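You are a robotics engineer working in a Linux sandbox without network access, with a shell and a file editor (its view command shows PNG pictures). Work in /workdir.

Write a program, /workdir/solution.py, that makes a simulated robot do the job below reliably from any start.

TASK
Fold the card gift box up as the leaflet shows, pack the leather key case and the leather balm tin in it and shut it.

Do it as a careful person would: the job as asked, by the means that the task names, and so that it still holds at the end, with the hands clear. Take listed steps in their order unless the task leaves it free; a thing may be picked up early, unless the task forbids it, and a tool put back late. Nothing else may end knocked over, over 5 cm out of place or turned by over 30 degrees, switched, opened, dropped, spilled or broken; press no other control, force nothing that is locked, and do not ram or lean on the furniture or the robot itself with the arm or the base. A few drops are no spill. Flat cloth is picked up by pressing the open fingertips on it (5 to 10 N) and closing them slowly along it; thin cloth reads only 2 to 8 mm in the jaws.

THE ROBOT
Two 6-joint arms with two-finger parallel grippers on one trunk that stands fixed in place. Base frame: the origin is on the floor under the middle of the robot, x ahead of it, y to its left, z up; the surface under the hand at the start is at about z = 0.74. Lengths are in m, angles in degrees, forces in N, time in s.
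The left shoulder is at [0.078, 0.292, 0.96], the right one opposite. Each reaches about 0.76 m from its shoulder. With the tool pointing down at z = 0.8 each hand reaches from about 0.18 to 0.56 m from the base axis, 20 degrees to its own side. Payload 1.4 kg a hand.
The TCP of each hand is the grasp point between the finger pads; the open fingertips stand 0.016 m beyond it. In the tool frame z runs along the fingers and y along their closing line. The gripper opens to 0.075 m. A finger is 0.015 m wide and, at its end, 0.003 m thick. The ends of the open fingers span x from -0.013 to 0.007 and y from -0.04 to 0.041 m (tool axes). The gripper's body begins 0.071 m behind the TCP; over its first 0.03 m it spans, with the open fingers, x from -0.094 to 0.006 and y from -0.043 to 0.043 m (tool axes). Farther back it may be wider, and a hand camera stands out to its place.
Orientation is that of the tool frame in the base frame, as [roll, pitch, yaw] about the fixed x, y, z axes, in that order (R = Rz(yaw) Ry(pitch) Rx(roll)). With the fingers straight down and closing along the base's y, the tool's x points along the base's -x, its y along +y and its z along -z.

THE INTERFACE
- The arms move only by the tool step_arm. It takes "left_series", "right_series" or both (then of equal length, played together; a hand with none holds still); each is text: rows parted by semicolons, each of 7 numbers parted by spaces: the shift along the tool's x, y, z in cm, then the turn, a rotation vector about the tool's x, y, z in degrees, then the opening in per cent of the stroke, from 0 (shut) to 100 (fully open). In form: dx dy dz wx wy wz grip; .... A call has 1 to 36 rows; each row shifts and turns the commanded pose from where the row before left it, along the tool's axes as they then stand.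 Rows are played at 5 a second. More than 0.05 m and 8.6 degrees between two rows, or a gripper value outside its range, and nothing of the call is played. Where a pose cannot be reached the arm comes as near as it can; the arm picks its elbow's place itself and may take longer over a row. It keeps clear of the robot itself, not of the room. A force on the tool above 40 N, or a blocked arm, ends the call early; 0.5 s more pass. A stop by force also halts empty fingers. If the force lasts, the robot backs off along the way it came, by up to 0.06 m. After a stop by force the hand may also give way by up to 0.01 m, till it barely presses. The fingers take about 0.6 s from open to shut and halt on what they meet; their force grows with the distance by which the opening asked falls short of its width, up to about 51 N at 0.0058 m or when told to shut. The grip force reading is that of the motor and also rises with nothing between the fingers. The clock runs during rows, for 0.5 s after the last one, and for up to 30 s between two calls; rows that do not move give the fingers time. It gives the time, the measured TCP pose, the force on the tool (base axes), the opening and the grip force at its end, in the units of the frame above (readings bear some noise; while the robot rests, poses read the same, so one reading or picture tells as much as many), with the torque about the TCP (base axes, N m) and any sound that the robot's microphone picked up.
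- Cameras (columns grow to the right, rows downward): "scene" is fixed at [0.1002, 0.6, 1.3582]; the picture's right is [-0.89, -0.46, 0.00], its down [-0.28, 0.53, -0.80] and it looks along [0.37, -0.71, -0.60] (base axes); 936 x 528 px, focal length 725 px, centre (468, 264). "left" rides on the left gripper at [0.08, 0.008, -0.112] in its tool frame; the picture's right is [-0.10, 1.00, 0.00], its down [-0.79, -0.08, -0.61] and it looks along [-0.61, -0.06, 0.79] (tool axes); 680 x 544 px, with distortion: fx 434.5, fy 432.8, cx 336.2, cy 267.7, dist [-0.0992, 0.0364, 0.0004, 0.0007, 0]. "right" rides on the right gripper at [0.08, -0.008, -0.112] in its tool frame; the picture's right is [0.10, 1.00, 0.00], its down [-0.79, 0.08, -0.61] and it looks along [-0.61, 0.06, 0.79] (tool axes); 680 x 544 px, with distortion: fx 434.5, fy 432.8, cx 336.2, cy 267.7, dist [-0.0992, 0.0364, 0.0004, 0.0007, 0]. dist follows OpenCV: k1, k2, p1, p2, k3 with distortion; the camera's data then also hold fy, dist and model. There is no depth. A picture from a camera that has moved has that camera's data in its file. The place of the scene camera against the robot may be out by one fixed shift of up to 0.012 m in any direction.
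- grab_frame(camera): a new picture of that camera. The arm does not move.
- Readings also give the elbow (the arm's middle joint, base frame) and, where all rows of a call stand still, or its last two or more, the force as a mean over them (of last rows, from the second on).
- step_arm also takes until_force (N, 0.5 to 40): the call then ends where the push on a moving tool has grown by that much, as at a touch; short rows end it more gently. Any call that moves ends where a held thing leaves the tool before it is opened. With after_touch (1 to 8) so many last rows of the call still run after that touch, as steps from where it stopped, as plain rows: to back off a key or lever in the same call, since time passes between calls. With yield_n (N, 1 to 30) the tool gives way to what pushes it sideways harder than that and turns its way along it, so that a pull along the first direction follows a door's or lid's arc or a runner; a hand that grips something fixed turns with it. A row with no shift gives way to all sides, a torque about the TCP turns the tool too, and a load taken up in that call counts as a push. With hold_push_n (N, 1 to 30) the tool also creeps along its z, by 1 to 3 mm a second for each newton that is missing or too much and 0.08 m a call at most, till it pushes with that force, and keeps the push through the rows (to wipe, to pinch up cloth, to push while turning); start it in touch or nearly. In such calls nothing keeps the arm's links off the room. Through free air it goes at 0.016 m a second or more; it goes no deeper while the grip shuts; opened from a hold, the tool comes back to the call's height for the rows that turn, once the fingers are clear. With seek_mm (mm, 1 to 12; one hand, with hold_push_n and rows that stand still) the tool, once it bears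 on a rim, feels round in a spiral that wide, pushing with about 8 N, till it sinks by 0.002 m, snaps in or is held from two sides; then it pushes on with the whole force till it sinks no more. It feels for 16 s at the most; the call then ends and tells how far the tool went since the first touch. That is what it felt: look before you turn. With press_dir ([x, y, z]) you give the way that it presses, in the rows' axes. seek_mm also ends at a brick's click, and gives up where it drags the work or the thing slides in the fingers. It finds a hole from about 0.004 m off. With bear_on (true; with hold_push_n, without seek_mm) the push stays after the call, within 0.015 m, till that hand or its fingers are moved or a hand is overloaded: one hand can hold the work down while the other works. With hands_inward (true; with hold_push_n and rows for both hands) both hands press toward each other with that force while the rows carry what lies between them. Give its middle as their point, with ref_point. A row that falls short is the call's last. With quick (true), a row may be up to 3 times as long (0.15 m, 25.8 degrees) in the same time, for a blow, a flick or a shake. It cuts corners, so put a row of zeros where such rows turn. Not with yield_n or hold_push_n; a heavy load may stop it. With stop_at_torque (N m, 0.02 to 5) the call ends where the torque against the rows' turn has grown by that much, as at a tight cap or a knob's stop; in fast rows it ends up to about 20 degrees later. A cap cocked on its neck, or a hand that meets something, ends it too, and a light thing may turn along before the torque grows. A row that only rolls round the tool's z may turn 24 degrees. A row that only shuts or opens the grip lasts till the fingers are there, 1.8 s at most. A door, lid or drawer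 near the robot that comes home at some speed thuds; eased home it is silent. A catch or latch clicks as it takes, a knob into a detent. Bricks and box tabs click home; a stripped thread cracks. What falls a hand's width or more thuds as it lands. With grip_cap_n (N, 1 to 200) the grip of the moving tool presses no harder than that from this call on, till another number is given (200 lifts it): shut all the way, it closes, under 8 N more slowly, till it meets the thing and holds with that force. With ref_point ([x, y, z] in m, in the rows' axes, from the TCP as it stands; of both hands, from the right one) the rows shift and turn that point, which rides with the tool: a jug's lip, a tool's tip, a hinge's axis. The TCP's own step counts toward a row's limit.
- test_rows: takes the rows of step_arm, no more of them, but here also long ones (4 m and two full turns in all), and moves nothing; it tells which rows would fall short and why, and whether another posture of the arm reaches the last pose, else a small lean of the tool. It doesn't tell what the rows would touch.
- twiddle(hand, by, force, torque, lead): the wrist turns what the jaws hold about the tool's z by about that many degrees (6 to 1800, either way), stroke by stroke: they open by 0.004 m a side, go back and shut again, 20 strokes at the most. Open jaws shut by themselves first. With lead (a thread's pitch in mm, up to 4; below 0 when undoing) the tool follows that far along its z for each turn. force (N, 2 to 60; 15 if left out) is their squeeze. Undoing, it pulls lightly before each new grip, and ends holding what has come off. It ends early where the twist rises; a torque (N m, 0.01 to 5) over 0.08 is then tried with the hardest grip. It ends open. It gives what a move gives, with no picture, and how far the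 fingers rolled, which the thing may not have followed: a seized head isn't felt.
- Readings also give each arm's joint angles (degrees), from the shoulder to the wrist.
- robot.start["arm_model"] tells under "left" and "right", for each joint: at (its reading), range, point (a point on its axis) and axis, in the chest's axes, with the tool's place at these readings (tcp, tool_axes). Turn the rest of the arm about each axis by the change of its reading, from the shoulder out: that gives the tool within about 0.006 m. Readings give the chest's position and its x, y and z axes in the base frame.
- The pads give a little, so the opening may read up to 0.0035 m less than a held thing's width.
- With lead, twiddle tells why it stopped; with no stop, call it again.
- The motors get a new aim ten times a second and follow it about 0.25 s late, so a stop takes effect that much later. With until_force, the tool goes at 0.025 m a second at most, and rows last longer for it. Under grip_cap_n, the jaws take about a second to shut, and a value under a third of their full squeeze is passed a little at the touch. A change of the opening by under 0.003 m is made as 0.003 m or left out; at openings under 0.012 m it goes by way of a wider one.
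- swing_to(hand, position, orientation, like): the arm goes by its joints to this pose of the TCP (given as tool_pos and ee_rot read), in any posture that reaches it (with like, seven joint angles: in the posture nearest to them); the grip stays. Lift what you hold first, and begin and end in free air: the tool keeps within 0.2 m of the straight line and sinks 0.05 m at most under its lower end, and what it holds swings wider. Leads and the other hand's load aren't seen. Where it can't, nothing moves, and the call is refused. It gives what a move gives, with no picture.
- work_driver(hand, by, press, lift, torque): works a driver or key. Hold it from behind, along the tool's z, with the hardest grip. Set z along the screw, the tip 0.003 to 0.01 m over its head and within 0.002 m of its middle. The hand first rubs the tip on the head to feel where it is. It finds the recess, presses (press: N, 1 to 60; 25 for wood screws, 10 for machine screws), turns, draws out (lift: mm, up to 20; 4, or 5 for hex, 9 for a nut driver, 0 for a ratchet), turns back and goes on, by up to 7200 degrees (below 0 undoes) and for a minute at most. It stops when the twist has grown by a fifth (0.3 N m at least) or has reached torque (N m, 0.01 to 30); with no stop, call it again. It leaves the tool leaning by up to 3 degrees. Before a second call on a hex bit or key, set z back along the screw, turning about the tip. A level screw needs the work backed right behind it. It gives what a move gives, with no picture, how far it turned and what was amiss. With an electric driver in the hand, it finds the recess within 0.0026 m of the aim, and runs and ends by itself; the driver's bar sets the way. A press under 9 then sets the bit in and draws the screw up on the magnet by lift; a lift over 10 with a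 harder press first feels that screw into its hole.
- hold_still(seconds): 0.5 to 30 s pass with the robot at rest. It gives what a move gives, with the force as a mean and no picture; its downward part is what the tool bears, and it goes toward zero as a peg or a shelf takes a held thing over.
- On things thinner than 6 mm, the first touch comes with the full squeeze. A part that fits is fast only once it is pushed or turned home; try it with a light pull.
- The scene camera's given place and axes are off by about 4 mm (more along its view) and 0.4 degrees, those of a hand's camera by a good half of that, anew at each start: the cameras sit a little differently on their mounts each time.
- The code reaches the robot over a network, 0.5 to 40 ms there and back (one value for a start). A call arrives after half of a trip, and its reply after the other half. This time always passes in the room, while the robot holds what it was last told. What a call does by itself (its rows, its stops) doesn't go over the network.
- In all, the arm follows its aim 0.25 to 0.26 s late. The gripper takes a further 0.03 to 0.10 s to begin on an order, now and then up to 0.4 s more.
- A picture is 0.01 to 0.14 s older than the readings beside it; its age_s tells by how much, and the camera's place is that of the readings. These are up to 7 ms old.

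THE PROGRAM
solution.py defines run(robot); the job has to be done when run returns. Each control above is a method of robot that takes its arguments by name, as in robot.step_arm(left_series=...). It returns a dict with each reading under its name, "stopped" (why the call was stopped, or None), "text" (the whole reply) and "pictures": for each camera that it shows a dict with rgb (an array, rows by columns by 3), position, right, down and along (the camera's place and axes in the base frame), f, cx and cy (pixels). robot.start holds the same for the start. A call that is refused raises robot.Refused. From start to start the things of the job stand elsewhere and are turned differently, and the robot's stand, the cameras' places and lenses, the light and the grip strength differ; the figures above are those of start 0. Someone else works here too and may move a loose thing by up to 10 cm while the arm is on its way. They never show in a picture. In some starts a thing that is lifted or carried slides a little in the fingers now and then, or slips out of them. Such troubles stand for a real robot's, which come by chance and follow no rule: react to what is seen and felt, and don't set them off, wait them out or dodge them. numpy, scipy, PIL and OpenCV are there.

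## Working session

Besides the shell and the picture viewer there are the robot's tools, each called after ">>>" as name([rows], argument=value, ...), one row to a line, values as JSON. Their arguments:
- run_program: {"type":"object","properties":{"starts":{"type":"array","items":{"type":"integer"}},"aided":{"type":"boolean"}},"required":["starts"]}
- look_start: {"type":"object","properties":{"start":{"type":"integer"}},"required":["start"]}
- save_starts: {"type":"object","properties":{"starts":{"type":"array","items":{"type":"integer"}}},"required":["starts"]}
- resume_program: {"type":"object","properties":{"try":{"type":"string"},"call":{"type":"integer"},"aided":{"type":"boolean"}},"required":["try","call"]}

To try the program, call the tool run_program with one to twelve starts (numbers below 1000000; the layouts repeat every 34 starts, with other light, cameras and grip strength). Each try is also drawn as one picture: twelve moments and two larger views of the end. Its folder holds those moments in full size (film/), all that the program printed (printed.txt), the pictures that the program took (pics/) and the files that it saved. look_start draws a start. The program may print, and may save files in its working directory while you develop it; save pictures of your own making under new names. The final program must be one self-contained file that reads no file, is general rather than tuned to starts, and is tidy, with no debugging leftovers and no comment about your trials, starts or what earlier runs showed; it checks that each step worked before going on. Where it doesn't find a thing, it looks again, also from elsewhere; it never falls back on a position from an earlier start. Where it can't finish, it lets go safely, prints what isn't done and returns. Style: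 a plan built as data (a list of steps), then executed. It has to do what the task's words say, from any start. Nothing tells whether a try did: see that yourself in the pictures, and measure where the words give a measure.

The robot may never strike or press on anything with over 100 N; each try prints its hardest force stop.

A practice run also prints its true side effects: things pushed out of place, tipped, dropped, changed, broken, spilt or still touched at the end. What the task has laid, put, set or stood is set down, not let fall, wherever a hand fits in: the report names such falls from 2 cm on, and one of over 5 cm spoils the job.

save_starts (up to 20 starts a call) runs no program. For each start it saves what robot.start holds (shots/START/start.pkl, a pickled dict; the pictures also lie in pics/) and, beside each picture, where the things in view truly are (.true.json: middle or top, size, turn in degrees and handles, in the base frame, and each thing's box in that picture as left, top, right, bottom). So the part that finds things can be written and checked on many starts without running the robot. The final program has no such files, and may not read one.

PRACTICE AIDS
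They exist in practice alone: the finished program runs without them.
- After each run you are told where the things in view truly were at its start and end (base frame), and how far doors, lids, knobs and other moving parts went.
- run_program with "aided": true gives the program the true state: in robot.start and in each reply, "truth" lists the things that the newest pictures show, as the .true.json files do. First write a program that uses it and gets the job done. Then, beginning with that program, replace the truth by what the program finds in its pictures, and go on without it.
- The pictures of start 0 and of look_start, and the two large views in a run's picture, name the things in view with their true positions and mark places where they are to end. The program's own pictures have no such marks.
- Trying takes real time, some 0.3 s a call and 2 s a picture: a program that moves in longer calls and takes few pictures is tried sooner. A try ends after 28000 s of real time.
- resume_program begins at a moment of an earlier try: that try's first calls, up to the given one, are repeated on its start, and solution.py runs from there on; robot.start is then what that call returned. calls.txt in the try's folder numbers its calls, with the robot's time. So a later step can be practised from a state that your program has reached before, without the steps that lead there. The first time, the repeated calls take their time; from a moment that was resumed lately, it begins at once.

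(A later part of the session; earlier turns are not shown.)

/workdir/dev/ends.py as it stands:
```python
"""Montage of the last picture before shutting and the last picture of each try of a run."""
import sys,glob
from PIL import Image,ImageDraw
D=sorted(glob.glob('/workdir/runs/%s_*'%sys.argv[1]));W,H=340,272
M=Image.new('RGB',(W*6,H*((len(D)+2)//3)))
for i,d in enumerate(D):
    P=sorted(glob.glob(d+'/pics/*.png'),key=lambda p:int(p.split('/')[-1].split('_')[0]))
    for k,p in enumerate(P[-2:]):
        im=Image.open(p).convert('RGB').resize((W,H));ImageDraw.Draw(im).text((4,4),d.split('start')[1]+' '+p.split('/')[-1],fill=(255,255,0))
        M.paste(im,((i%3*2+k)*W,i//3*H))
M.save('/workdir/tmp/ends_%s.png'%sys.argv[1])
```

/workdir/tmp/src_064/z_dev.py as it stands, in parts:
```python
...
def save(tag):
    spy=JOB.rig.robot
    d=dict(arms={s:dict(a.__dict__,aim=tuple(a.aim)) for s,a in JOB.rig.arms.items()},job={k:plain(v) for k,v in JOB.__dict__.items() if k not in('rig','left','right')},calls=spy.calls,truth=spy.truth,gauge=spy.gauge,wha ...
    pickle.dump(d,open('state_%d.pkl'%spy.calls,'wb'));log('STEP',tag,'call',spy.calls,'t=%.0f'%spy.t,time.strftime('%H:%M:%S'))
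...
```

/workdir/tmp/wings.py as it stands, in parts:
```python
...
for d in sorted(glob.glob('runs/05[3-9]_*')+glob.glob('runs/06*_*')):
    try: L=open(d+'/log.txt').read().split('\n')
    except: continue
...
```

View /workdir/tmp/ends_064.png

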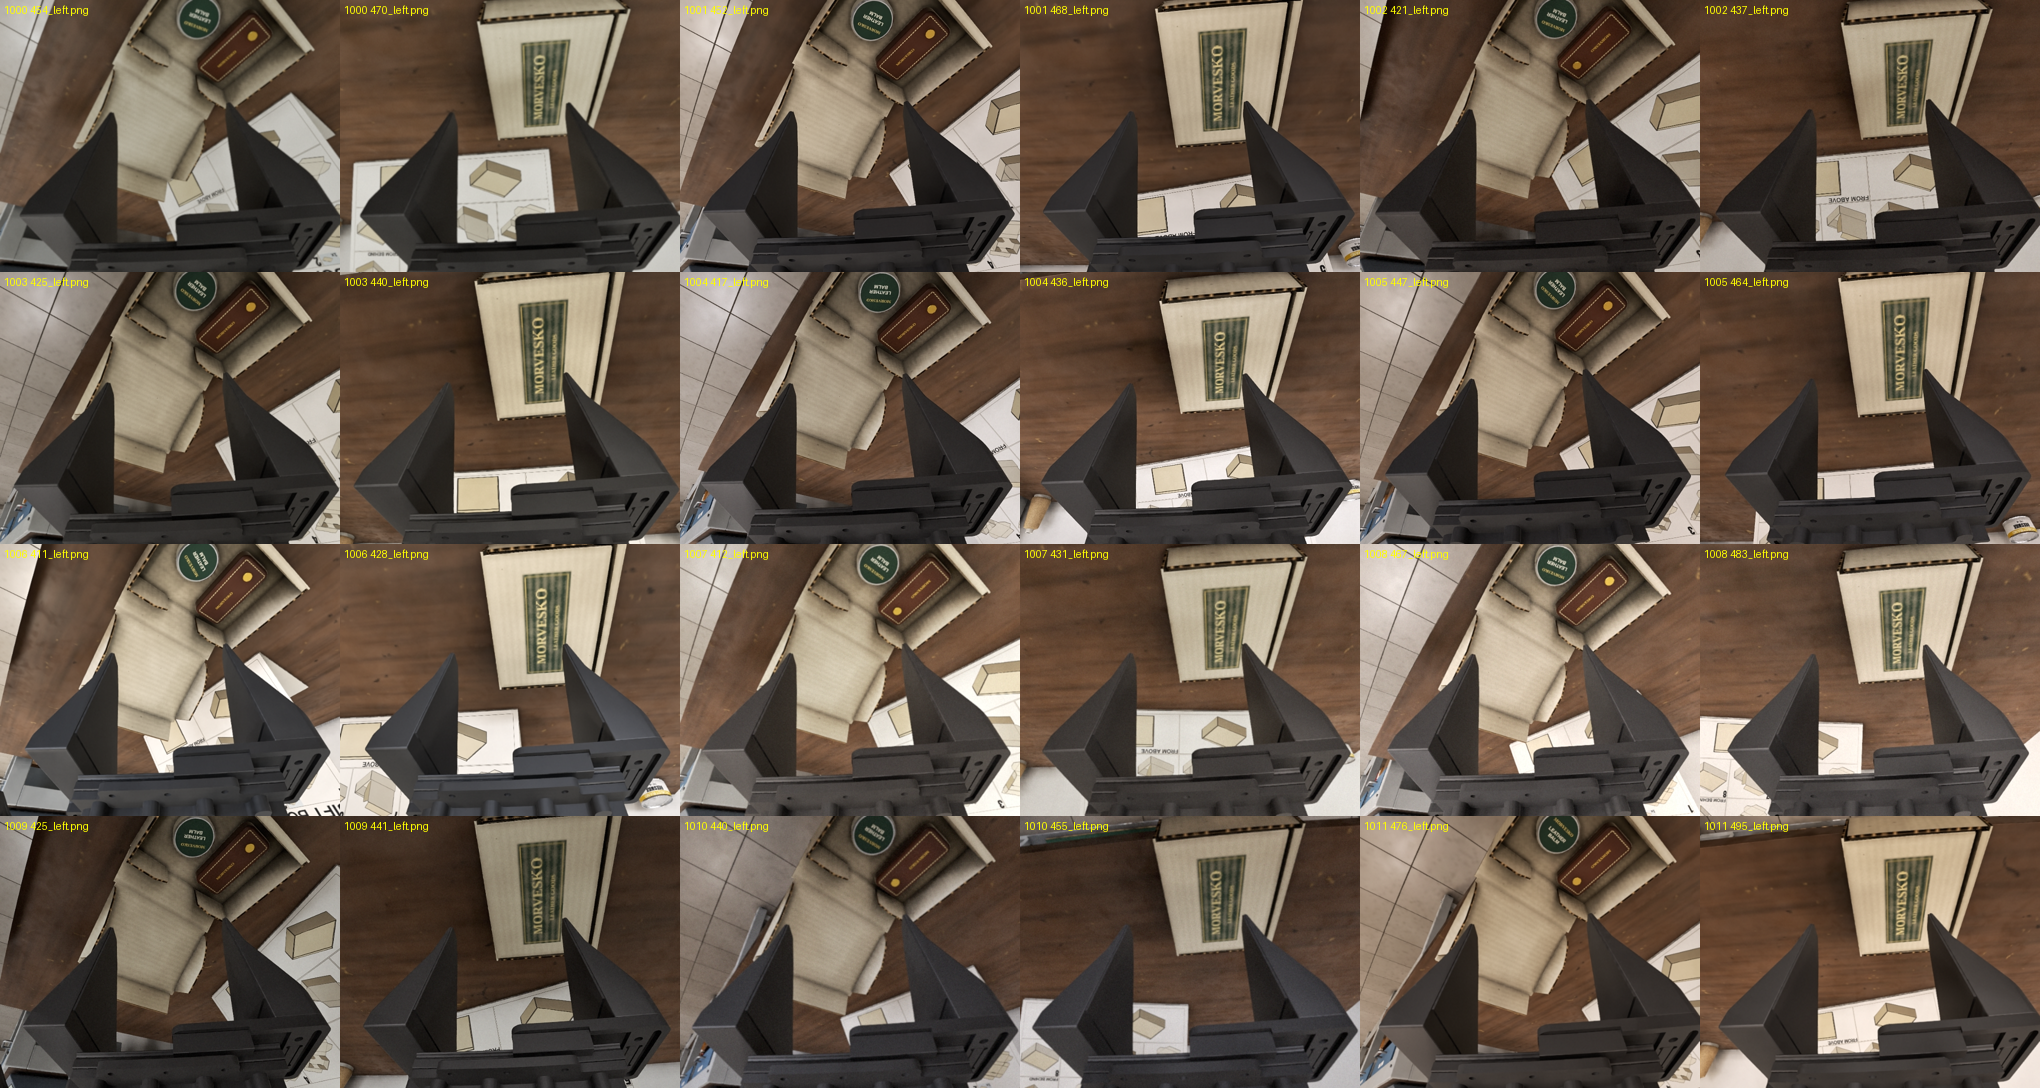

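>>> run_program(starts=[1012,1013,1014,1015,1016,1017,1018,1019,1020,1021,1022,1023])

```text
start 1012: the program ran to its end; ended at 1178 s after 446 calls; force stops 0; side effects: none; picture: runs/065_start1012/film.png
truly, at the start (base frame, m): card gift box middle [0.467, -0.198, 0.741], turned -12.0 degrees; leather key case middle [0.637, 0.137, 0.75], turned -71.0 degrees; card gift box inside top [0.468, -0.196, 0.743], turned -12.0 degrees; leather balm tin middle [0.533, 0.134, 0.75], turned -120.0 degrees; card gift box left front ear middle [0.339, -0.265, 0.741], turned to -0.0 degrees (shut 90.0, open 0.0); card gift box left side middle [0.358, -0.174, 0.741], turned to -0.0 degrees (shut 90.0, open 0.0); card gift box front wall middle [0.448, -0.288, 0.741], turned to -0.0 degrees (shut 90.0, open 0.0); card gift box wall top middle [0.442, -0.316, 0.741], turned to -0.0 degrees (shut 90.0, open 0.0); card gift box inner wall middle [0.436, -0.344, 0.741], turned to -0.0 degrees (shut 90.0, open 0.0); card gift box left back ear middle [0.377, -0.085, 0.741], turned to 0.0 degrees (shut 90.0, open 0.0); card gift box back wall middle [0.487, -0.107, 0.741], turned to -0.0 degrees (shut 90.0, open 0.0); card gift box right front ear middle [0.558, -0.311, 0.741], turned to -0.0 degrees (shut 90.0, open 0.0); card gift box right side middle [0.577, -0.221, 0.741], turned to -0.0 degrees (shut 90.0, open 0.0); card gift box left lid wing middle [0.406, 0.002, 0.741], turned to 0.0 degrees (shut 90.0, open 0.0); card gift box lid middle [0.505, -0.022, 0.741], turned to -0.0 degrees (shut 90.0, open 0.0); card gift box right back ear middle [0.596, -0.131, 0.741], turned to 0.0 degrees (shut 90.0, open 0.0)
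truly, at the end (base frame, m): card gift box middle [0.408, 0.009, 0.741], turned -180.0 degrees; card gift box right front ear middle [0.35, 0.072, 0.767], turned to 89.6 degrees (shut 90.0, open 0.0); card gift box wall top middle [0.408, 0.072, 0.792], turned to 90.6 degrees (shut 90.0, open 0.0); card gift box front wall middle [0.407, 0.076, 0.767], turned to 89.4 degrees (shut 90.0, open 0.0)
truly, parts that move: card gift box left front ear turns from 90 (shut) to 0 (open) degrees: -0 at the start, -27.8 to 144.3 on the way, 89.6 at the end; card gift box left side turns from 90 (shut) to 0 (open) degrees: -0 at the start, -0 to 148.5 on the way, 89.8 at the end; card gift box front wall turns from 90 (shut) to 0 (open) degrees: -0 at the start, -3 to 90.5 on the way, 89.4 at the end; card gift box wall top turns from 90 (shut) to 0 (open) degrees: -0 at the start, -0.3 to 97.5 on the way, 90.6 at the end; card gift box inner wall turns from 90 (shut) to 0 (open) degrees: -0 at the start, -0.1 to 109.7 on the way, 88.6 at the end; card gift box left back ear turns from 90 (shut) to 0 (open) degrees: 0 at the start, -28 to 146.6 on the way, 89.5 at the end; card gift box back wall turns from 90 (shut) to 0 (open) degrees: -0 at the start, -0.7 to 90.5 on the way, 87.6 at the end; card gift box right front ear turns from 90 (shut) to 0 (open) degrees: -0 at the start, -33.8 to 152.1 on the way, 89.6 at the end
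The box is folded, packed and shut.

start 1013: the program ran to its end; ended at 1061 s after 413 calls; force stops 0; side effects: none; picture: runs/065_start1013/film.png
truly, at the start (base frame, m): card gift box middle [0.52, -0.066, 0.741], turned 163.0 degrees; leather key case middle [0.639, 0.24, 0.75], turned 111.0 degrees; card gift box inside top [0.519, -0.067, 0.743], turned 163.0 degrees; leather balm tin middle [0.544, 0.222, 0.75], turned -114.0 degrees; card gift box lid flap middle [0.446, -0.317, 0.741], turned to 0.0 degrees (shut 90.0, open 0.0); card gift box right lid wing middle [0.371, -0.212, 0.741], turned to 0.0 degrees (shut 90.0, open 0.0); card gift box lid middle [0.469, -0.238, 0.741], turned to -0.0 degrees (shut 90.0, open 0.0); card gift box left lid wing middle [0.565, -0.269, 0.741], turned to 0.0 degrees (shut 90.0, open 0.0); card gift box right back ear middle [0.386, -0.122, 0.741], turned to 0.0 degrees (shut 90.0, open 0.0); card gift box back wall middle [0.494, -0.154, 0.741], turned to -0.0 degrees (shut 90.0, open 0.0)
truly, at the end (base frame, m): card gift box middle [0.454, 0.011, 0.741], turned 180.0 degrees
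truly, parts that move: card gift box lid flap turns from 90 (shut) to 0 (open) degrees: 0 at the start, 0 to 118.8 on the way, 86 at the end; card gift box right lid wing turns from 90 (shut) to 0 (open) degrees: 0 at the start, 0 to 158.7 on the way, 92.7 at the end; card gift box lid turns from 90 (shut) to 0 (open) degrees: -0 at the start, -1.5 to 93.7 on the way, 93.7 at the end; card gift box left lid wing turns from 90 (shut) to 0 (open) degrees: 0 at the start, 0 to 162.8 on the way, 95 at the end; card gift box right back ear turns from 90 (shut) to 0 (open) degrees: 0 at the start, -27.8 to 156 on the way, 89.6 at the end; card gift box back wall turns from 90 (shut) to 0 (open) degrees: -0 at the start, -1.5 to 90.5 on the way, 87.6 at the end; card gift box right front ear turns from 90 (shut) to 0 (open) degrees: -0 at the start, -27.8 to 152.4 on the way, 89.6 at the end; card gift box right side turns from 90 (shut) to 0 (open) degrees: -0 at the start, -0 to 148.2 on the way, 89.8 at the end
Trying to put the key case aside: the key case is not between the fingers
The box is folded, packed and shut.

start 1014: the program ran to its end; ended at 1086 s after 421 calls; force stops 0; side effects: none; picture: runs/065_start1014/film.png
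truly, at the start (base frame, m): card gift box middle [0.472, -0.182, 0.741], turned 174.0 degrees; leather key case middle [0.536, 0.063, 0.75], turned -62.0 degrees; card gift box inside top [0.471, -0.184, 0.743], turned 174.0 degrees; card gift box right lid wing middle [0.353, -0.353, 0.741], turned to 0.0 degrees (shut 90.0, open 0.0); card gift box lid flap middle [0.445, -0.442, 0.741], turned to 0.0 degrees (shut 90.0, open 0.0); card gift box lid middle [0.453, -0.36, 0.741], turned to -0.0 degrees (shut 90.0, open 0.0); card gift box right back ear middle [0.351, -0.262, 0.741], turned to 0.0 degrees (shut 90.0, open 0.0); card gift box back wall middle [0.462, -0.274, 0.741], turned to -0.0 degrees (shut 90.0, open 0.0); card gift box left lid wing middle [0.553, -0.374, 0.741], turned to 0.0 degrees (shut 90.0, open 0.0); card gift box right side middle [0.36, -0.171, 0.741], turned to -0.0 degrees (shut 90.0, open 0.0)
truly, at the end (base frame, m): card gift box middle [0.4, 0.011, 0.741], turned -180.0 degrees; card gift box right front ear middle [0.342, 0.075, 0.767], turned to 89.6 degrees (shut 90.0, open 0.0); card gift box wall top middle [0.4, 0.075, 0.792], turned to 91.2 degrees (shut 90.0, open 0.0); card gift box front wall middle [0.4, 0.078, 0.767], turned to 89.4 degrees (shut 90.0, open 0.0)
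truly, parts that move: card gift box right lid wing turns from 90 (shut) to 0 (open) degrees: 0 at the start, 0 to 161.3 on the way, 94.2 at the end; card gift box lid flap turns from 90 (shut) to 0 (open) degrees: 0 at the start, 0 to 121.3 on the way, 86.3 at the end; card gift box lid turns from 90 (shut) to 0 (open) degrees: -0 at the start, -1.5 to 93.4 on the way, 93.4 at the end; card gift box right back ear turns from 90 (shut) to 0 (open) degrees: 0 at the start, -27.8 to 156 on the way, 89.5 at the end; card gift box back wall turns from 90 (shut) to 0 (open) degrees: -0 at the start, -1 to 90.5 on the way, 87.6 at the end; card gift box left lid wing turns from 90 (shut) to 0 (open) degrees: 0 at the start, 0 to 159 on the way, 89.6 at the end; card gift box right side turns from 90 (shut) to 0 (open) degrees: -0 at the start, -0 to 148.3 on the way, 89.8 at the end; card gift box right front ear turns from 90 (shut) to 0 (open) degrees: -0 at the start, -27.8 to 152.7 on the way, 89.6 at the end
Trying to fold one side up: the robot stopped early (stopped in row 19 (right hand): the arm was blocked (hand on something outside); the commanded pose is now the measured one)
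The box is folded, packed and shut.

start 1015: the program ran to its end; ended at 1027 s after 392 calls; force stops 0; side effects: none; picture: runs/065_start1015/film.png
truly, at the start (base frame, m): card gift box middle [0.47, -0.132, 0.741], turned -159.0 degrees; leather key case middle [0.592, 0.126, 0.75], turned 42.0 degrees; card gift box inside top [0.47, -0.133, 0.743], turned -159.0 degrees; leather balm tin middle [0.436, 0.123, 0.75], turned -103.0 degrees; card gift box right lid wing middle [0.442, -0.338, 0.741], turned to 0.0 degrees (shut 90.0, open 0.0); card gift box right back ear middle [0.399, -0.258, 0.741], turned to 0.0 degrees (shut 90.0, open 0.0); card gift box lid flap middle [0.565, -0.376, 0.741], turned to 0.0 degrees (shut 90.0, open 0.0); card gift box lid middle [0.535, -0.299, 0.741], turned to -0.0 degrees (shut 90.0, open 0.0); card gift box right side middle [0.365, -0.173, 0.741], turned to -0.0 degrees (shut 90.0, open 0.0); card gift box back wall middle [0.503, -0.218, 0.741], turned to -0.0 degrees (shut 90.0, open 0.0); card gift box left lid wing middle [0.63, -0.265, 0.741], turned to 0.0 degrees (shut 90.0, open 0.0)
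truly, at the end (base frame, m): card gift box middle [0.403, 0.018, 0.741], turned -180.0 degrees; card gift box wall top middle [0.403, 0.081, 0.792], turned to 93.1 degrees (shut 90.0, open 0.0); card gift box front wall middle [0.403, 0.085, 0.767], turned to 89.5 degrees (shut 90.0, open 0.0)
truly, parts that move: card gift box right lid wing turns from 90 (shut) to 0 (open) degrees: 0 at the start, 0 to 162.4 on the way, 94.1 at the end; card gift box right back ear turns from 90 (shut) to 0 (open) degrees: 0 at the start, -24 to 156.1 on the way, 89.5 at the end; card gift box lid flap turns from 90 (shut) to 0 (open) degrees: 0 at the start, 0 to 120.7 on the way, 86.1 at the end; card gift box lid turns from 90 (shut) to 0 (open) degrees: -0 at the start, -1.7 to 93.6 on the way, 93.6 at the end; card gift box right side turns from 90 (shut) to 0 (open) degrees: -0 at the start, -0 to 146.7 on the way, 89.8 at the end; card gift box back wall turns from 90 (shut) to 0 (open) degrees: -0 at the start, -1.6 to 90.5 on the way, 87.6 at the end; card gift box left lid wing turns from 90 (shut) to 0 (open) degrees: 0 at the start, 0 to 159.9 on the way, 93.7 at the end; card gift box right front ear turns from 90 (shut) to 0 (open) degrees: -0 at the start, -23.7 to 152.6 on the way, 89.6 at the end
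The box is folded, packed and shut.

start 1016: the program ran to its end; ended at 1153 s after 451 calls; force stops 0; side effects: none; picture: runs/065_start1016/film.png
truly, at the start (base frame, m): card gift box middle [0.457, -0.19, 0.741], turned 178.0 degrees; leather key case middle [0.535, 0.077, 0.75], turned -108.0 degrees; card gift box inside top [0.457, -0.191, 0.743], turned 178.0 degrees; leather balm tin middle [0.436, 0.061, 0.75], turned -97.0 degrees; card gift box right side middle [0.345, -0.185, 0.741], turned to -0.0 degrees (shut 90.0, open 0.0); card gift box right back ear middle [0.342, -0.277, 0.741], turned to 0.0 degrees (shut 90.0, open 0.0); card gift box right front ear middle [0.349, -0.093, 0.741], turned to -0.0 degrees (shut 90.0, open 0.0); card gift box back wall middle [0.454, -0.282, 0.741], turned to -0.0 degrees (shut 90.0, open 0.0); card gift box front wall middle [0.461, -0.097, 0.741], turned to -0.0 degrees (shut 90.0, open 0.0); card gift box right lid wing middle [0.349, -0.368, 0.741], turned to 0.0 degrees (shut 90.0, open 0.0); card gift box wall top middle [0.462, -0.069, 0.741], turned to -0.0 degrees (shut 90.0, open 0.0); card gift box inner wall middle [0.463, -0.04, 0.741], turned to -0.0 degrees (shut 90.0, open 0.0); card gift box lid middle [0.45, -0.369, 0.741], turned to -0.0 degrees (shut 90.0, open 0.0); card gift box left side middle [0.569, -0.194, 0.741], turned to -0.0 degrees (shut 90.0, open 0.0); card gift box left back ear middle [0.565, -0.286, 0.741], turned to 0.0 degrees (shut 90.0, open 0.0); card gift box left front ear middle [0.573, -0.102, 0.741], turned to -0.0 degrees (shut 90.0, open 0.0)
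truly, at the end (base frame, m): card gift box middle [0.414, 0.016, 0.741], turned -178.0 degrees; card gift box right front ear middle [0.355, 0.077, 0.767], turned to 89.6 degrees (shut 90.0, open 0.0); card gift box wall top middle [0.412, 0.08, 0.793], turned to 89.9 degrees (shut 90.0, open 0.0); card gift box front wall middle [0.412, 0.083, 0.767], turned to 89.4 degrees (shut 90.0, open 0.0); card gift box inner wall middle [0.412, 0.076, 0.767], turned to 89.3 degrees (shut 90.0, open 0.0)
truly, parts that move: card gift box right side turns from 90 (shut) to 0 (open) degrees: -0 at the start, -0 to 147.1 on the way, 89.7 at the end; card gift box right back ear turns from 90 (shut) to 0 (open) degrees: 0 at the start, -25.1 to 156.2 on the way, 89.8 at the end; card gift box right front ear turns from 90 (shut) to 0 (open) degrees: -0 at the start, -24.8 to 152 on the way, 89.6 at the end; card gift box back wall turns from 90 (shut) to 0 (open) degrees: -0 at the start, -1.7 to 90.5 on the way, 87.7 at the end; card gift box front wall turns from 90 (shut) to 0 (open) degrees: -0 at the start, -2.4 to 90.4 on the way, 89.4 at the end; card gift box right lid wing turns from 90 (shut) to 0 (open) degrees: 0 at the start, 0 to 159.2 on the way, 91.6 at the end; card gift box wall top turns from 90 (shut) to 0 (open) degrees: -0 at the start, -0.1 to 97.6 on the way, 89.9 at the end; card gift box inner wall turns from 90 (shut) to 0 (open) degrees: -0 at the start, -0.1 to 101.5 on the way, 89.3 at the end
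Trying to fold one side up: the robot stopped early (stopped in row 20 (right hand): the arm was blocked (hand on something outside); the commanded pose is now the measured one)
Trying to press the front wall square: the fingers have slipped off the wall
Trying to press the front wall square: the fingers have slipped off the wall
The box is folded, packed and shut.

start 1017: the program ran to its end; ended at 1065 s after 421 calls; force stops 0; side effects: none; picture: runs/065_start1017/film.png
truly, at the start (base frame, m): card gift box middle [0.534, -0.169, 0.741], turned 173.0 degrees; leather key case middle [0.633, 0.062, 0.75], turned 161.0 degrees; card gift box inside top [0.533, -0.17, 0.743], turned 173.0 degrees; leather balm tin middle [0.471, 0.056, 0.75], turned -90.0 degrees; card gift box right back ear middle [0.411, -0.246, 0.741], turned to 0.0 degrees (shut 90.0, open 0.0); card gift box right side middle [0.422, -0.155, 0.741], turned to -0.0 degrees (shut 90.0, open 0.0); card gift box right lid wing middle [0.411, -0.337, 0.741], turned to 0.0 degrees (shut 90.0, open 0.0); card gift box right front ear middle [0.434, -0.063, 0.741], turned to -0.0 degrees (shut 90.0, open 0.0); card gift box back wall middle [0.522, -0.26, 0.741], turned to -0.0 degrees (shut 90.0, open 0.0); card gift box lid middle [0.512, -0.347, 0.741], turned to -0.0 degrees (shut 90.0, open 0.0); card gift box front wall middle [0.545, -0.077, 0.741], turned to -0.0 degrees (shut 90.0, open 0.0); card gift box wall top middle [0.548, -0.048, 0.741], turned to -0.0 degrees (shut 90.0, open 0.0); card gift box inner wall middle [0.552, -0.02, 0.741], turned to -0.0 degrees (shut 90.0, open 0.0); card gift box lid flap middle [0.502, -0.428, 0.741], turned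 to 0.0 degrees (shut 90.0, open 0.0); card gift box left back ear middle [0.634, -0.273, 0.741], turned to 0.0 degrees (shut 90.0, open 0.0); card gift box left side middle [0.645, -0.182, 0.741], turned to -0.0 degrees (shut 90.0, open 0.0)
truly, at the end (base frame, m): card gift box middle [0.406, 0.021, 0.741], turned -179.0 degrees; card gift box right front ear middle [0.347, 0.083, 0.767], turned to 89.6 degrees (shut 90.0, open 0.0); card gift box wall top middle [0.405, 0.084, 0.792], turned to 93.2 degrees (shut 90.0, open 0.0); card gift box front wall middle [0.405, 0.088, 0.767], turned to 89.5 degrees (shut 90.0, open 0.0)
truly, parts that move: card gift box right back ear turns from 90 (shut) to 0 (open) degrees: 0 at the start, -25.4 to 155.5 on the way, 89.5 at the end; card gift box right side turns from 90 (shut) to 0 (open) degrees: -0 at the start, -0 to 147.1 on the way, 89.8 at the end; card gift box right lid wing turns from 90 (shut) to 0 (open) degrees: 0 at the start, 0 to 161.9 on the way, 94.5 at the end; card gift box right front ear turns from 90 (shut) to 0 (open) degrees: -0 at the start, -25 to 152.7 on the way, 89.6 at the end; card gift box back wall turns from 90 (shut) to 0 (open) degrees: -0 at the start, -1.6 to 90.5 on the way, 87.6 at the end; card gift box lid turns from 90 (shut) to 0 (open) degrees: -0 at the start, -0.4 to 93.8 on the way, 93.8 at the end; card gift box front wall turns from 90 (shut) to 0 (open) degrees: -0 at the start, -1.2 to 90.4 on the way, 89.5 at the end; card gift box wall top turns from 90 (shut) to 0 (open) degrees: -0 at the start, -0.2 to 97.3 on the way, 93.2 at the end
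Trying to fold one side up: the robot stopped early (stopped in row 20 (right hand): the arm was blocked (hand on something outside); the commanded pose is now the measured one)
The box is folded, packed and shut.

start 1018: the program ran to its end; ended at 1076 s after 437 calls; force stops 0; side effects: none; picture: runs/065_start1018/film.png
truly, at the start (base frame, m): card gift box middle [0.344, -0.029, 0.741], turned -177.0 degrees; leather key case middle [0.478, 0.202, 0.75], turned 31.0 degrees; card gift box inside top [0.344, -0.031, 0.743], turned -177.0 degrees; leather balm tin middle [0.321, 0.215, 0.75], turned -77.0 degrees; card gift box right back ear middle [0.238, -0.127, 0.741], turned to 0.0 degrees (shut 90.0, open 0.0); card gift box right side middle [0.232, -0.036, 0.741], turned to -0.0 degrees (shut 90.0, open 0.0); card gift box back wall middle [0.35, -0.121, 0.741], turned to -0.0 degrees (shut 90.0, open 0.0); card gift box inner wall middle [0.335, 0.121, 0.741], turned to -0.0 degrees (shut 90.0, open 0.0); card gift box right lid wing middle [0.254, -0.217, 0.741], turned to 0.0 degrees (shut 90.0, open 0.0); card gift box right front ear middle [0.227, 0.057, 0.741], turned to -0.0 degrees (shut 90.0, open 0.0); card gift box lid middle [0.355, -0.208, 0.741], turned to -0.0 degrees (shut 90.0, open 0.0); card gift box wall top middle [0.337, 0.092, 0.741], turned to -0.0 degrees (shut 90.0, open 0.0); card gift box front wall middle [0.338, 0.063, 0.741], turned to -0.0 degrees (shut 90.0, open 0.0); card gift box left back ear middle [0.461, -0.114, 0.741], turned to 0.0 degrees (shut 90.0, open 0.0); card gift box left side middle [0.456, -0.022, 0.741], turned to -0.0 degrees (shut 90.0, open 0.0); card gift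 box left front ear middle [0.45, 0.07, 0.741], turned to -0.0 degrees (shut 90.0, open 0.0)
truly, at the end (base frame, m): card gift box middle [0.404, 0.017, 0.741], turned -179.0 degrees; card gift box right front ear middle [0.345, 0.079, 0.767], turned to 89.6 degrees (shut 90.0, open 0.0); card gift box wall top middle [0.402, 0.081, 0.793], turned to 87.3 degrees (shut 90.0, open 0.0); card gift box front wall middle [0.402, 0.084, 0.767], turned to 89.4 degrees (shut 90.0, open 0.0)
truly, parts that move: card gift box right back ear turns from 90 (shut) to 0 (open) degrees: 0 at the start, -25.2 to 156.1 on the way, 89.5 at the end; card gift box right side turns from 90 (shut) to 0 (open) degrees: -0 at the start, -0 to 147.1 on the way, 89.8 at the end; card gift box back wall turns from 90 (shut) to 0 (open) degrees: -0 at the start, -1.5 to 90.5 on the way, 87.6 at the end; card gift box inner wall turns from 90 (shut) to 0 (open) degrees: -0 at the start, -0 to 107.2 on the way, 91.9 at the end; card gift box right lid wing turns from 90 (shut) to 0 (open) degrees: 0 at the start, 0 to 161 on the way, 93.8 at the end; card gift box right front ear turns from 90 (shut) to 0 (open) degrees: -0 at the start, -24.9 to 152.6 on the way, 89.6 at the end; card gift box lid turns from 90 (shut) to 0 (open) degrees: -0 at the start, -0.4 to 93.3 on the way, 93.3 at the end; card gift box wall top turns from 90 (shut) to 0 (open) degrees: -0 at the start, -0.1 to 97.9 on the way, 87.3 at the end
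Trying to put the balm tin aside: the balm tin is not between the fingers
The box is folded, packed and shut.

start 1019: the program ran to its end; ended at 1157 s after 456 calls; force stops 0; side effects: none; picture: runs/065_start1019/film.png
truly, at the start (base frame, m): card gift box middle [0.495, -0.111, 0.741], turned -174.0 degrees; leather key case middle [0.617, 0.165, 0.75], turned -92.0 degrees; card gift box inside top [0.495, -0.113, 0.743], turned -174.0 degrees; leather balm tin middle [0.51, 0.128, 0.75], turned -72.0 degrees; card gift box right lid wing middle [0.414, -0.303, 0.741], turned to 0.0 degrees (shut 90.0, open 0.0); card gift box lid flap middle [0.523, -0.371, 0.741], turned to 0.0 degrees (shut 90.0, open 0.0); card gift box lid middle [0.514, -0.29, 0.741], turned to -0.0 degrees (shut 90.0, open 0.0); card gift box right back ear middle [0.393, -0.215, 0.741], turned to 0.0 degrees (shut 90.0, open 0.0); card gift box back wall middle [0.505, -0.203, 0.741], turned to -0.0 degrees (shut 90.0, open 0.0); card gift box left lid wing middle [0.615, -0.281, 0.741], turned to 0.0 degrees (shut 90.0, open 0.0)
truly, at the end (base frame, m): card gift box middle [0.407, 0.016, 0.741], turned 180.0 degrees; card gift box right front ear middle [0.349, 0.079, 0.767], turned to 89.6 degrees (shut 90.0, open 0.0); card gift box wall top middle [0.407, 0.079, 0.792], turned to 93.4 degrees (shut 90.0, open 0.0)
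truly, parts that move: card gift box right lid wing turns from 90 (shut) to 0 (open) degrees: 0 at the start, 0 to 161.1 on the way, 94.1 at the end; card gift box lid flap turns from 90 (shut) to 0 (open) degrees: 0 at the start, 0 to 119.5 on the way, 86.4 at the end; card gift box lid turns from 90 (shut) to 0 (open) degrees: -0 at the start, -1.5 to 93.3 on the way, 93.3 at the end; card gift box right back ear turns from 90 (shut) to 0 (open) degrees: 0 at the start, -25 to 155.6 on the way, 89.5 at the end; card gift box back wall turns from 90 (shut) to 0 (open) degrees: -0 at the start, -2.1 to 90.5 on the way, 87.6 at the end; card gift box left lid wing turns from 90 (shut) to 0 (open) degrees: 0 at the start, 0 to 161.7 on the way, 94.6 at the end; card gift box right side turns from 90 (shut) to 0 (open) degrees: -0 at the start, -0 to 147.1 on the way, 89.8 at the end; card gift box right front ear turns from 90 (shut) to 0 (open) degrees: -0 at the start, -24.7 to 152.7 on the way, 89.6 at the end
Trying to put the balm tin aside: the balm tin is not between the fingers
Trying to fold one side up: the side- has not come up
The box is folded, packed and shut.

start 1020: the program ran to its end; ended at 991 s after 386 calls; force stops 0; side effects: none; picture: runs/065_start1020/film.png
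truly, at the start (base frame, m): card gift box middle [0.315, -0.047, 0.741], turned 164.0 degrees; leather key case middle [0.485, 0.186, 0.75], turned -106.0 degrees; card gift box inside top [0.315, -0.049, 0.743], turned 164.0 degrees; leather balm tin middle [0.388, 0.195, 0.75], turned -122.0 degrees; card gift box back wall middle [0.289, -0.136, 0.741], turned to -0.0 degrees (shut 90.0, open 0.0); card gift box left side middle [0.423, -0.079, 0.741], turned to -0.0 degrees (shut 90.0, open 0.0); card gift box front wall middle [0.341, 0.041, 0.741], turned to -0.0 degrees (shut 90.0, open 0.0); card gift box left back ear middle [0.397, -0.167, 0.741], turned to 0.0 degrees (shut 90.0, open 0.0); card gift box right side middle [0.207, -0.015, 0.741], turned to -0.0 degrees (shut 90.0, open 0.0); card gift box right back ear middle [0.182, -0.104, 0.741], turned to 0.0 degrees (shut 90.0, open 0.0); card gift box wall top middle [0.349, 0.069, 0.741], turned to -0.0 degrees (shut 90.0, open 0.0); card gift box lid middle [0.264, -0.219, 0.741], turned to -0.0 degrees (shut 90.0, open 0.0); card gift box left front ear middle [0.449, 0.01, 0.741], turned to -0.0 degrees (shut 90.0, open 0.0); card gift box right front ear middle [0.234, 0.073, 0.741], turned to -0.0 degrees (shut 90.0, open 0.0); card gift box inner wall middle [0.357, 0.096, 0.741], turned to -0.0 degrees (shut 90.0, open 0.0); card gift box left lid wing middle [0.36, -0.25, 0.741], turned to 0.0 degrees (shut 90.0, open 0.0)
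truly, at the end (base frame, m): card gift box middle [0.392, 0.018, 0.741], turned -178.0 degrees; card gift box right front ear middle [0.333, 0.079, 0.767], turned to 89.6 degrees (shut 90.0, open 0.0); card gift box wall top middle [0.391, 0.081, 0.792], turned to 91.7 degrees (shut 90.0, open 0.0); card gift box front wall middle [0.39, 0.084, 0.767], turned to 89.4 degrees (shut 90.0, open 0.0); card gift box inner wall middle [0.391, 0.077, 0.767], turned to 87.5 degrees (shut 90.0, open 0.0)
truly, parts that move: card gift box back wall turns from 90 (shut) to 0 (open) degrees: -0 at the start, -1.2 to 90.5 on the way, 87.7 at the end; card gift box left side turns from 90 (shut) to 0 (open) degrees: -0 at the start, -0 to 148.9 on the way, 89.8 at the end; card gift box front wall turns from 90 (shut) to 0 (open) degrees: -0 at the start, -1.9 to 90.5 on the way, 89.4 at the end; card gift box left back ear turns from 90 (shut) to 0 (open) degrees: 0 at the start, -29.9 to 153.6 on the way, 89.7 at the end; card gift box right side turns from 90 (shut) to 0 (open) degrees: -0 at the start, -0 to 147.5 on the way, 89.8 at the end; card gift box right back ear turns from 90 (shut) to 0 (open) degrees: 0 at the start, -26.6 to 155.7 on the way, 89.8 at the end; card gift box wall top turns from 90 (shut) to 0 (open) degrees: -0 at the start, -0.3 to 97.6 on the way, 91.7 at the end; card gift box lid turns from 90 (shut) to 0 (open) degrees: -0 at the start, -0.7 to 94 on the way, 94 at the end
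The box is folded, packed and shut.

start 1021: the program ran to its end; ended at 1347 s after 535 calls; force stops 0; side effects: none; picture: runs/065_start1021/film.png
truly, at the start (base frame, m): card gift box middle [0.355, -0.043, 0.741], turned 174.0 degrees; leather key case middle [0.516, 0.162, 0.75], turned -24.0 degrees; card gift box inside top [0.355, -0.044, 0.743], turned 174.0 degrees; leather balm tin middle [0.388, 0.188, 0.75], turned -76.0 degrees; card gift box inner wall middle [0.371, 0.106, 0.741], turned to -0.0 degrees (shut 90.0, open 0.0); card gift box wall top middle [0.368, 0.078, 0.741], turned to -0.0 degrees (shut 90.0, open 0.0); card gift box back wall middle [0.346, -0.135, 0.741], turned to -0.0 degrees (shut 90.0, open 0.0); card gift box front wall middle [0.365, 0.049, 0.741], turned to -0.0 degrees (shut 90.0, open 0.0); card gift box right back ear middle [0.235, -0.122, 0.741], turned to 0.0 degrees (shut 90.0, open 0.0); card gift box right front ear middle [0.254, 0.061, 0.741], turned to -0.0 degrees (shut 90.0, open 0.0); card gift box right side middle [0.244, -0.031, 0.741], turned to -0.0 degrees (shut 90.0, open 0.0); card gift box lid middle [0.337, -0.221, 0.741], turned to -0.0 degrees (shut 90.0, open 0.0); card gift box right lid wing middle [0.236, -0.213, 0.741], turned to 0.0 degrees (shut 90.0, open 0.0); card gift box left back ear middle [0.457, -0.146, 0.741], turned to 0.0 degrees (shut 90.0, open 0.0); card gift box left front ear middle [0.477, 0.038, 0.741], turned to -0.0 degrees (shut 90.0, open 0.0); card gift box left side middle [0.467, -0.054, 0.741], turned to -0.0 degrees (shut 90.0, open 0.0)
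truly, at the end (base frame, m): card gift box middle [0.395, 0.013, 0.741], turned 180.0 degrees; card gift box right front ear middle [0.337, 0.077, 0.767], turned to 89.6 degrees (shut 90.0, open 0.0); card gift box wall top middle [0.395, 0.077, 0.792], turned to 91.0 degrees (shut 90.0, open 0.0)
truly, parts that move: card gift box inner wall turns from 90 (shut) to 0 (open) degrees: -0 at the start, -0 to 110.1 on the way, 88.2 at the end; card gift box wall top turns from 90 (shut) to 0 (open) degrees: -0 at the start, -0.1 to 97.5 on the way, 91 at the end; card gift box back wall turns from 90 (shut) to 0 (open) degrees: -0 at the start, -1 to 90.5 on the way, 87.6 at the end; card gift box front wall turns from 90 (shut) to 0 (open) degrees: -0 at the start, -3.2 to 90.4 on the way, 89.4 at the end; card gift box right back ear turns from 90 (shut) to 0 (open) degrees: 0 at the start, -26.1 to 156 on the way, 89.5 at the end; card gift box right front ear turns from 90 (shut) to 0 (open) degrees: -0 at the start, -25.8 to 152.6 on the way, 89.6 at the end; card gift box right side turns from 90 (shut) to 0 (open) degrees: -0 at the start, -0 to 147.4 on the way, 89.8 at the end; card gift box lid turns from 90 (shut) to 0 (open) degrees: -0 at the start, -2 to 93.4 on the way, 93.4 at the end
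Trying to fold the flap: the flap has sprung back
Trying to fold the flap: the flap has sprung back
Trying to fold the flap: the flap has sprung back
Trying to fold the flap: the flap has sprung back
The box is folded, packed and shut.

start 1022: the program ran to its end; ended at 1027 s after 401 calls; force stops 0; side effects: none; picture: runs/065_start1022/film.png
truly, at the start (base frame, m): card gift box middle [0.433, -0.108, 0.741], turned 141.0 degrees; leather key case middle [0.572, 0.154, 0.75], turned 80.0 degrees; card gift box inside top [0.432, -0.109, 0.743], turned 141.0 degrees; leather balm tin middle [0.47, 0.189, 0.75], turned -113.0 degrees; card gift box lid flap middle [0.27, -0.312, 0.741], turned to 0.0 degrees (shut 90.0, open 0.0); card gift box left lid wing middle [0.398, -0.313, 0.741], turned to 0.0 degrees (shut 90.0, open 0.0); card gift box lid middle [0.321, -0.248, 0.741], turned to -0.0 degrees (shut 90.0, open 0.0); card gift box left back ear middle [0.463, -0.249, 0.741], turned to 0.0 degrees (shut 90.0, open 0.0); card gift box back wall middle [0.376, -0.18, 0.741], turned to -0.0 degrees (shut 90.0, open 0.0); card gift box right lid wing middle [0.241, -0.187, 0.741], turned to 0.0 degrees (shut 90.0, open 0.0); card gift box left side middle [0.521, -0.178, 0.741], turned to -0.0 degrees (shut 90.0, open 0.0)
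truly, at the end (base frame, m): card gift box middle [0.394, 0.016, 0.741], turned -180.0 degrees; card gift box right front ear middle [0.337, 0.079, 0.767], turned to 89.6 degrees (shut 90.0, open 0.0); card gift box wall top middle [0.394, 0.079, 0.792], turned to 92.3 degrees (shut 90.0, open 0.0)
truly, parts that move: card gift box lid flap turns from 90 (shut) to 0 (open) degrees: 0 at the start, 0 to 117.4 on the way, 86.1 at the end; card gift box left lid wing turns from 90 (shut) to 0 (open) degrees: 0 at the start, 0 to 161.9 on the way, 94 at the end; card gift box lid turns from 90 (shut) to 0 (open) degrees: -0 at the start, -0.4 to 93.7 on the way, 93.7 at the end; card gift box left back ear turns from 90 (shut) to 0 (open) degrees: 0 at the start, -26 to 143.4 on the way, 89.5 at the end; card gift box back wall turns from 90 (shut) to 0 (open) degrees: -0 at the start, -1.1 to 90.5 on the way, 87.6 at the end; card gift box right lid wing turns from 90 (shut) to 0 (open) degrees: 0 at the start, 0 to 158.7 on the way, 92.5 at the end; card gift box left side turns from 90 (shut) to 0 (open) degrees: -0 at the start, -0 to 147.4 on the way, 89.8 at the end; card gift box right back ear turns from 90 (shut) to 0 (open) degrees: 0 at the start, -27.2 to 156.3 on the way, 89.5 at the end
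The box is folded, packed and shut.

start 1023: the program ran to its end; ended at 1025 s after 414 calls; force stops 0; side effects: none; picture: runs/065_start1023/film.png
truly, at the start (base frame, m): card gift box middle [0.349, -0.044, 0.741], turned -152.0 degrees; leather key case middle [0.488, 0.27, 0.75], turned 83.0 degrees; card gift box inside top [0.349, -0.046, 0.743], turned -152.0 degrees; leather balm tin middle [0.357, 0.184, 0.75], turned -100.0 degrees; card gift box right side middle [0.25, -0.098, 0.741], turned to -0.0 degrees (shut 90.0, open 0.0); card gift box back wall middle [0.393, -0.125, 0.741], turned to -0.0 degrees (shut 90.0, open 0.0); card gift box right back ear middle [0.294, -0.178, 0.741], turned to 0.0 degrees (shut 90.0, open 0.0); card gift box left front ear middle [0.403, 0.091, 0.741], turned to -0.0 degrees (shut 90.0, open 0.0); card gift box inner wall middle [0.277, 0.087, 0.741], turned to -0.0 degrees (shut 90.0, open 0.0); card gift box front wall middle [0.305, 0.037, 0.741], turned to -0.0 degrees (shut 90.0, open 0.0); card gift box right front ear middle [0.206, -0.016, 0.741], turned to -0.0 degrees (shut 90.0, open 0.0); card gift box wall top middle [0.291, 0.062, 0.741], turned to -0.0 degrees (shut 90.0, open 0.0); card gift box lid middle [0.434, -0.202, 0.741], turned to -0.0 degrees (shut 90.0, open 0.0); card gift box right lid wing middle [0.347, -0.252, 0.741], turned to 0.0 degrees (shut 90.0, open 0.0); card gift box left side middle [0.447, 0.009, 0.741], turned to -0.0 degrees (shut 90.0, open 0.0); card gift box left back ear middle [0.491, -0.071, 0.741], turned to 0.0 degrees (shut 90.0, open 0.0)
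truly, at the end (base frame, m): card gift box middle [0.405, 0.015, 0.741], turned -180.0 degrees; card gift box right front ear middle [0.348, 0.078, 0.767], turned to 89.6 degrees (shut 90.0, open 0.0); card gift box wall top middle [0.405, 0.079, 0.792], turned to 90.7 degrees (shut 90.0, open 0.0); card gift box front wall middle [0.405, 0.082, 0.767], turned to 89.4 degrees (shut 90.0, open 0.0)
truly, parts that move: card gift box right side turns from 90 (shut) to 0 (open) degrees: -0 at the start, -0 to 147.9 on the way, 89.8 at the end; card gift box back wall turns from 90 (shut) to 0 (open) degrees: -0 at the start, -1.1 to 90.5 on the way, 87.6 at the end; card gift box right back ear turns from 90 (shut) to 0 (open) degrees: 0 at the start, -27.7 to 155.9 on the way, 89.5 at the end; card gift box left front ear turns from 90 (shut) to 0 (open) degrees: -0 at the start, -26.2 to 150 on the way, 89.6 at the end; card gift box inner wall turns from 90 (shut) to 0 (open) degrees: -0 at the start, -0 to 109 on the way, 88.5 at the end; card gift box front wall turns from 90 (shut) to 0 (open) degrees: -0 at the start, -4.1 to 90.4 on the way, 89.4 at the end; card gift box right front ear turns from 90 (shut) to 0 (open) degrees: -0 at the start, -27.4 to 152.6 on the way, 89.6 at the end; card gift box wall top turns from 90 (shut) to 0 (open) degrees: -0 at the start, -0.3 to 97.6 on the way, 90.7 at the end
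The box is folded, packed and shut.
```

```bash
cd /workdir && python3 dev/ends.py 065 && cp solution.py tmp/solution_064.py && ls runs/065_start1021/pics/*.png | sed 's/.*\///' | tail -32 | tr '\n' ' '
```

```text
326_right.png 328_right.png 343_right.png 353_right.png 356_left.png 370_left.png 379_left.png 392_left.png 401_left.png 403_left.png 413_left.png 423_left.png 432_left.png 435_left.png 445_left.png 456_left.png 465_left.png 467_left.png 478_left.png 490_left.png 499_left.png 501_left.png 511_left.png 521_left.png 523_left.png 528_left.png 541_left.png 553_left.png 555_left.png 565_left.png 567_left.png 585_left.png 
```

View /workdir/tmp/ends_065.png

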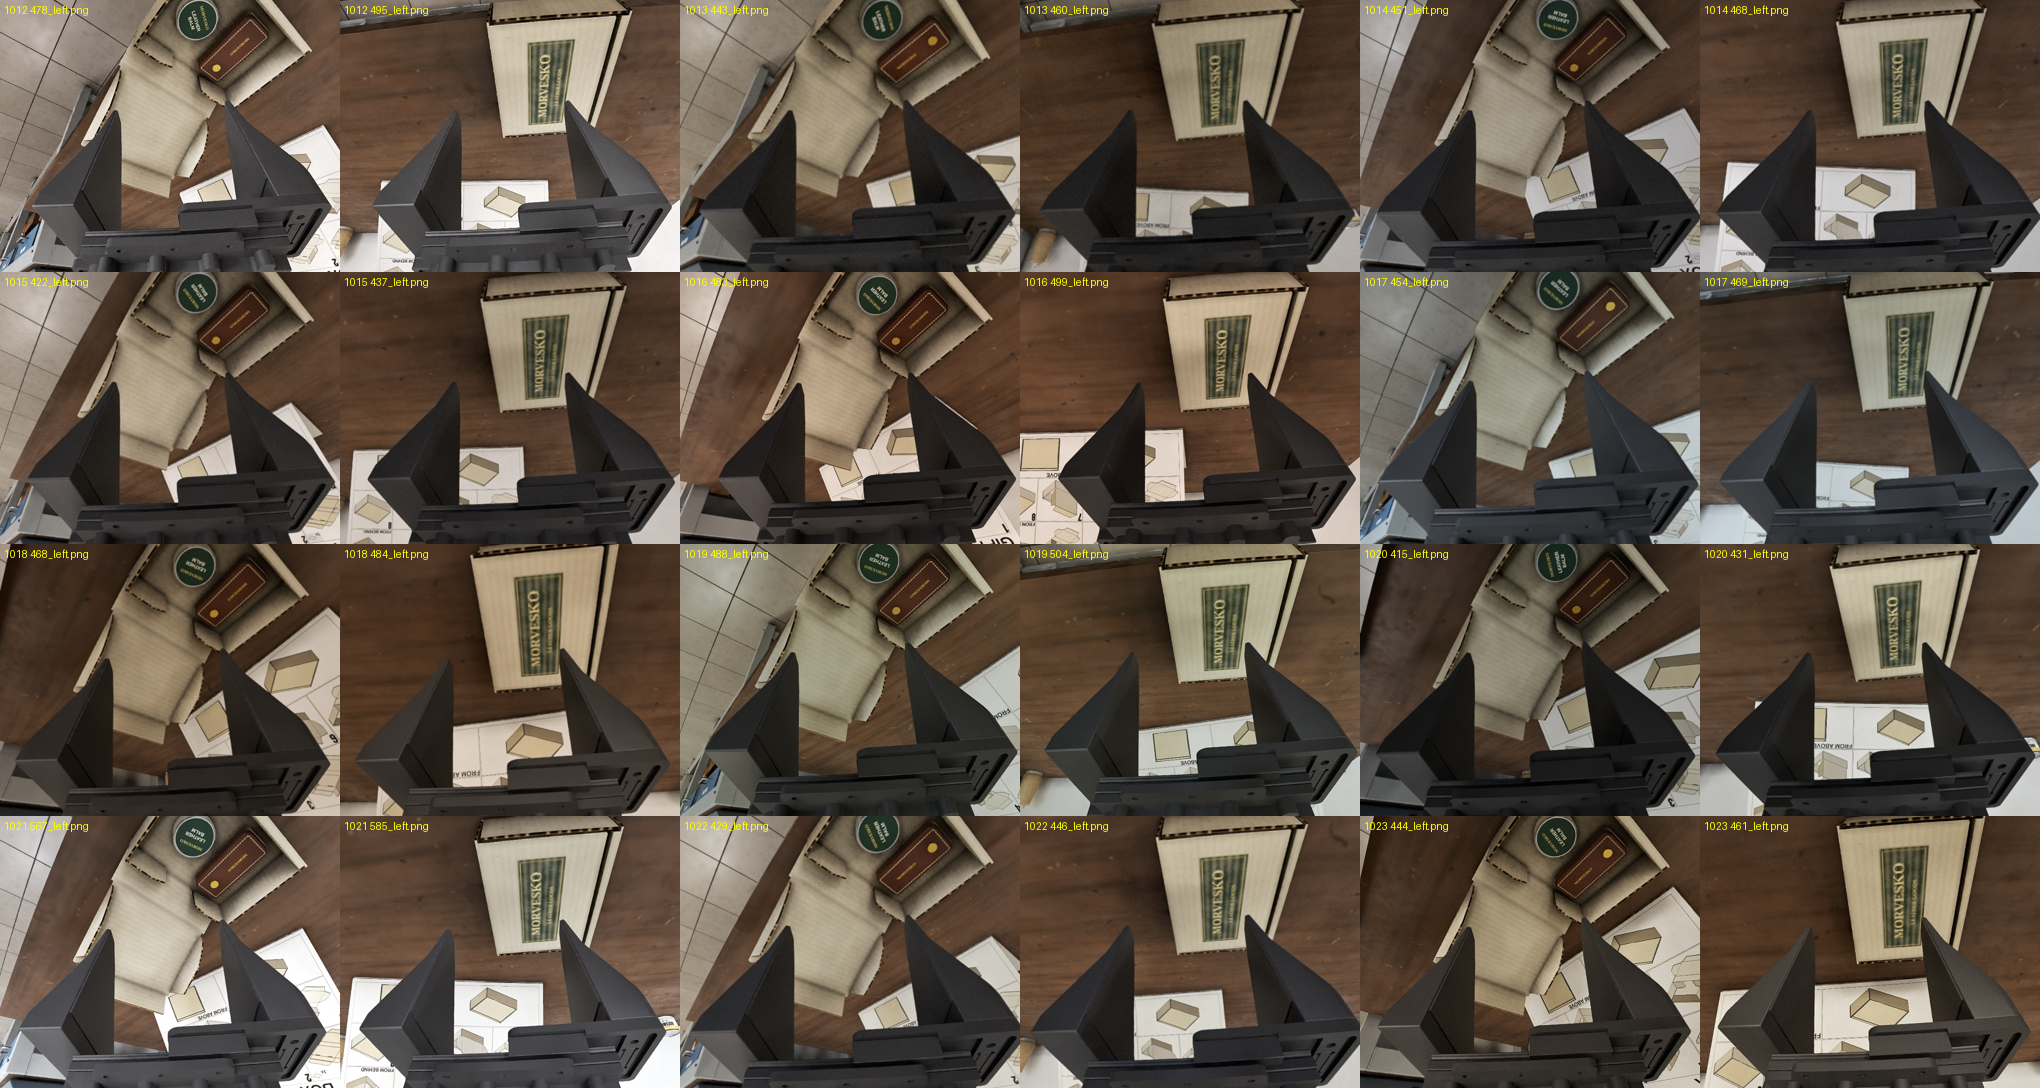

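```bash
cd /workdir && grep -H -A1 "STOP.*blocked" runs/05[3-9]_*/log.txt runs/06[0-3]*/log.txt | grep -v "^--" | sed 's/runs\///; s/\/log.txt//; s/stopped in //; s/(hand on something outside).*//' | cut -c1-130 | head -40; python3 - <<'E'
from PIL import Image,ImageDraw
P=['356','370','379','392','401','413','423','445','456','499','511','521']
M=Image.new('RGB',(4*400,3*320))
for i,p in enumerate(P):
    im=Image.open('runs/065_start1021/pics/%s_left.png'%p).convert('RGB').resize((400,320));ImageDraw.Draw(im).text((4,4),p,fill=(255,255,0));M.paste(im,(i%4*400,i//4*320))
M.save('tmp/m.png')
E
```

```text
054_start28:   STOP 76 row 12 (right hand): the arm was blocked 
054_start28-  76 prise:25 R[-113 27 14] a[0 -1 0] F[-2 0 20] g43.1/0 | 460 -196 174 s-=9 
054_start30:   STOP 77 row 12 (right hand): the arm was blocked 
054_start30-  77 prise:25 R[-109 27 13] a[0 -1 0] F[-3 0 19] g45.5/11 | 450 -193 177 s-=35 
055_start62:   STOP 76 row 19 (right hand): the arm was blocked 
055_start62-  76 prise:25 R[-108 3 13] a[0 -1 0] F[-2 0 18] g39.9/0 | 461 -196 174 s-=6 
056_start93:   STOP 92 row 18 (right hand): the arm was blocked 
056_start93-  92 prise:25 R[-110 -10 15] a[1 -1 0] F[-2 -1 17] g42.6/0 | 483 -74 151 s-=9 
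056_start94:   STOP 87 row 19 (right hand): the arm was blocked 
056_start94-  87 prise:25 R[111 23 15] a[0 1 0] F[2 0 17] g41.8/0 | 467 -196 348 s+=13 
059_start183:   STOP 96 row 18 (left hand): the arm was blocked 
059_start183-  96 prise:25 L[-113 -2 15] a[1 1 0] F[-3 0 15] g43.4/0 | 438 52 187 s-=10 
063_start319:   STOP 98 row 18 (left hand): the arm was blocked 
063_start319-  98 prise:25 L[-112 -27 14] a[1 1 0] F[-3 1 17] g44.2/0 | 428 28 188 s-=10 
063_start319:   STOP 118 row 18 (left hand): the arm was blocked 
063_start319-  118 prise:25 L[-111 -3 15] a[1 1 0] F[-4 1 15] g43.2/0 | 432 29 187 s-=12 
063_start319:   STOP 138 row 18 (left hand): the arm was blocked 
063_start319-  138 prise:25 L[-110 -3 15] a[1 1 0] F[-3 1 15] g41.3/0 | 434 28 186  
```

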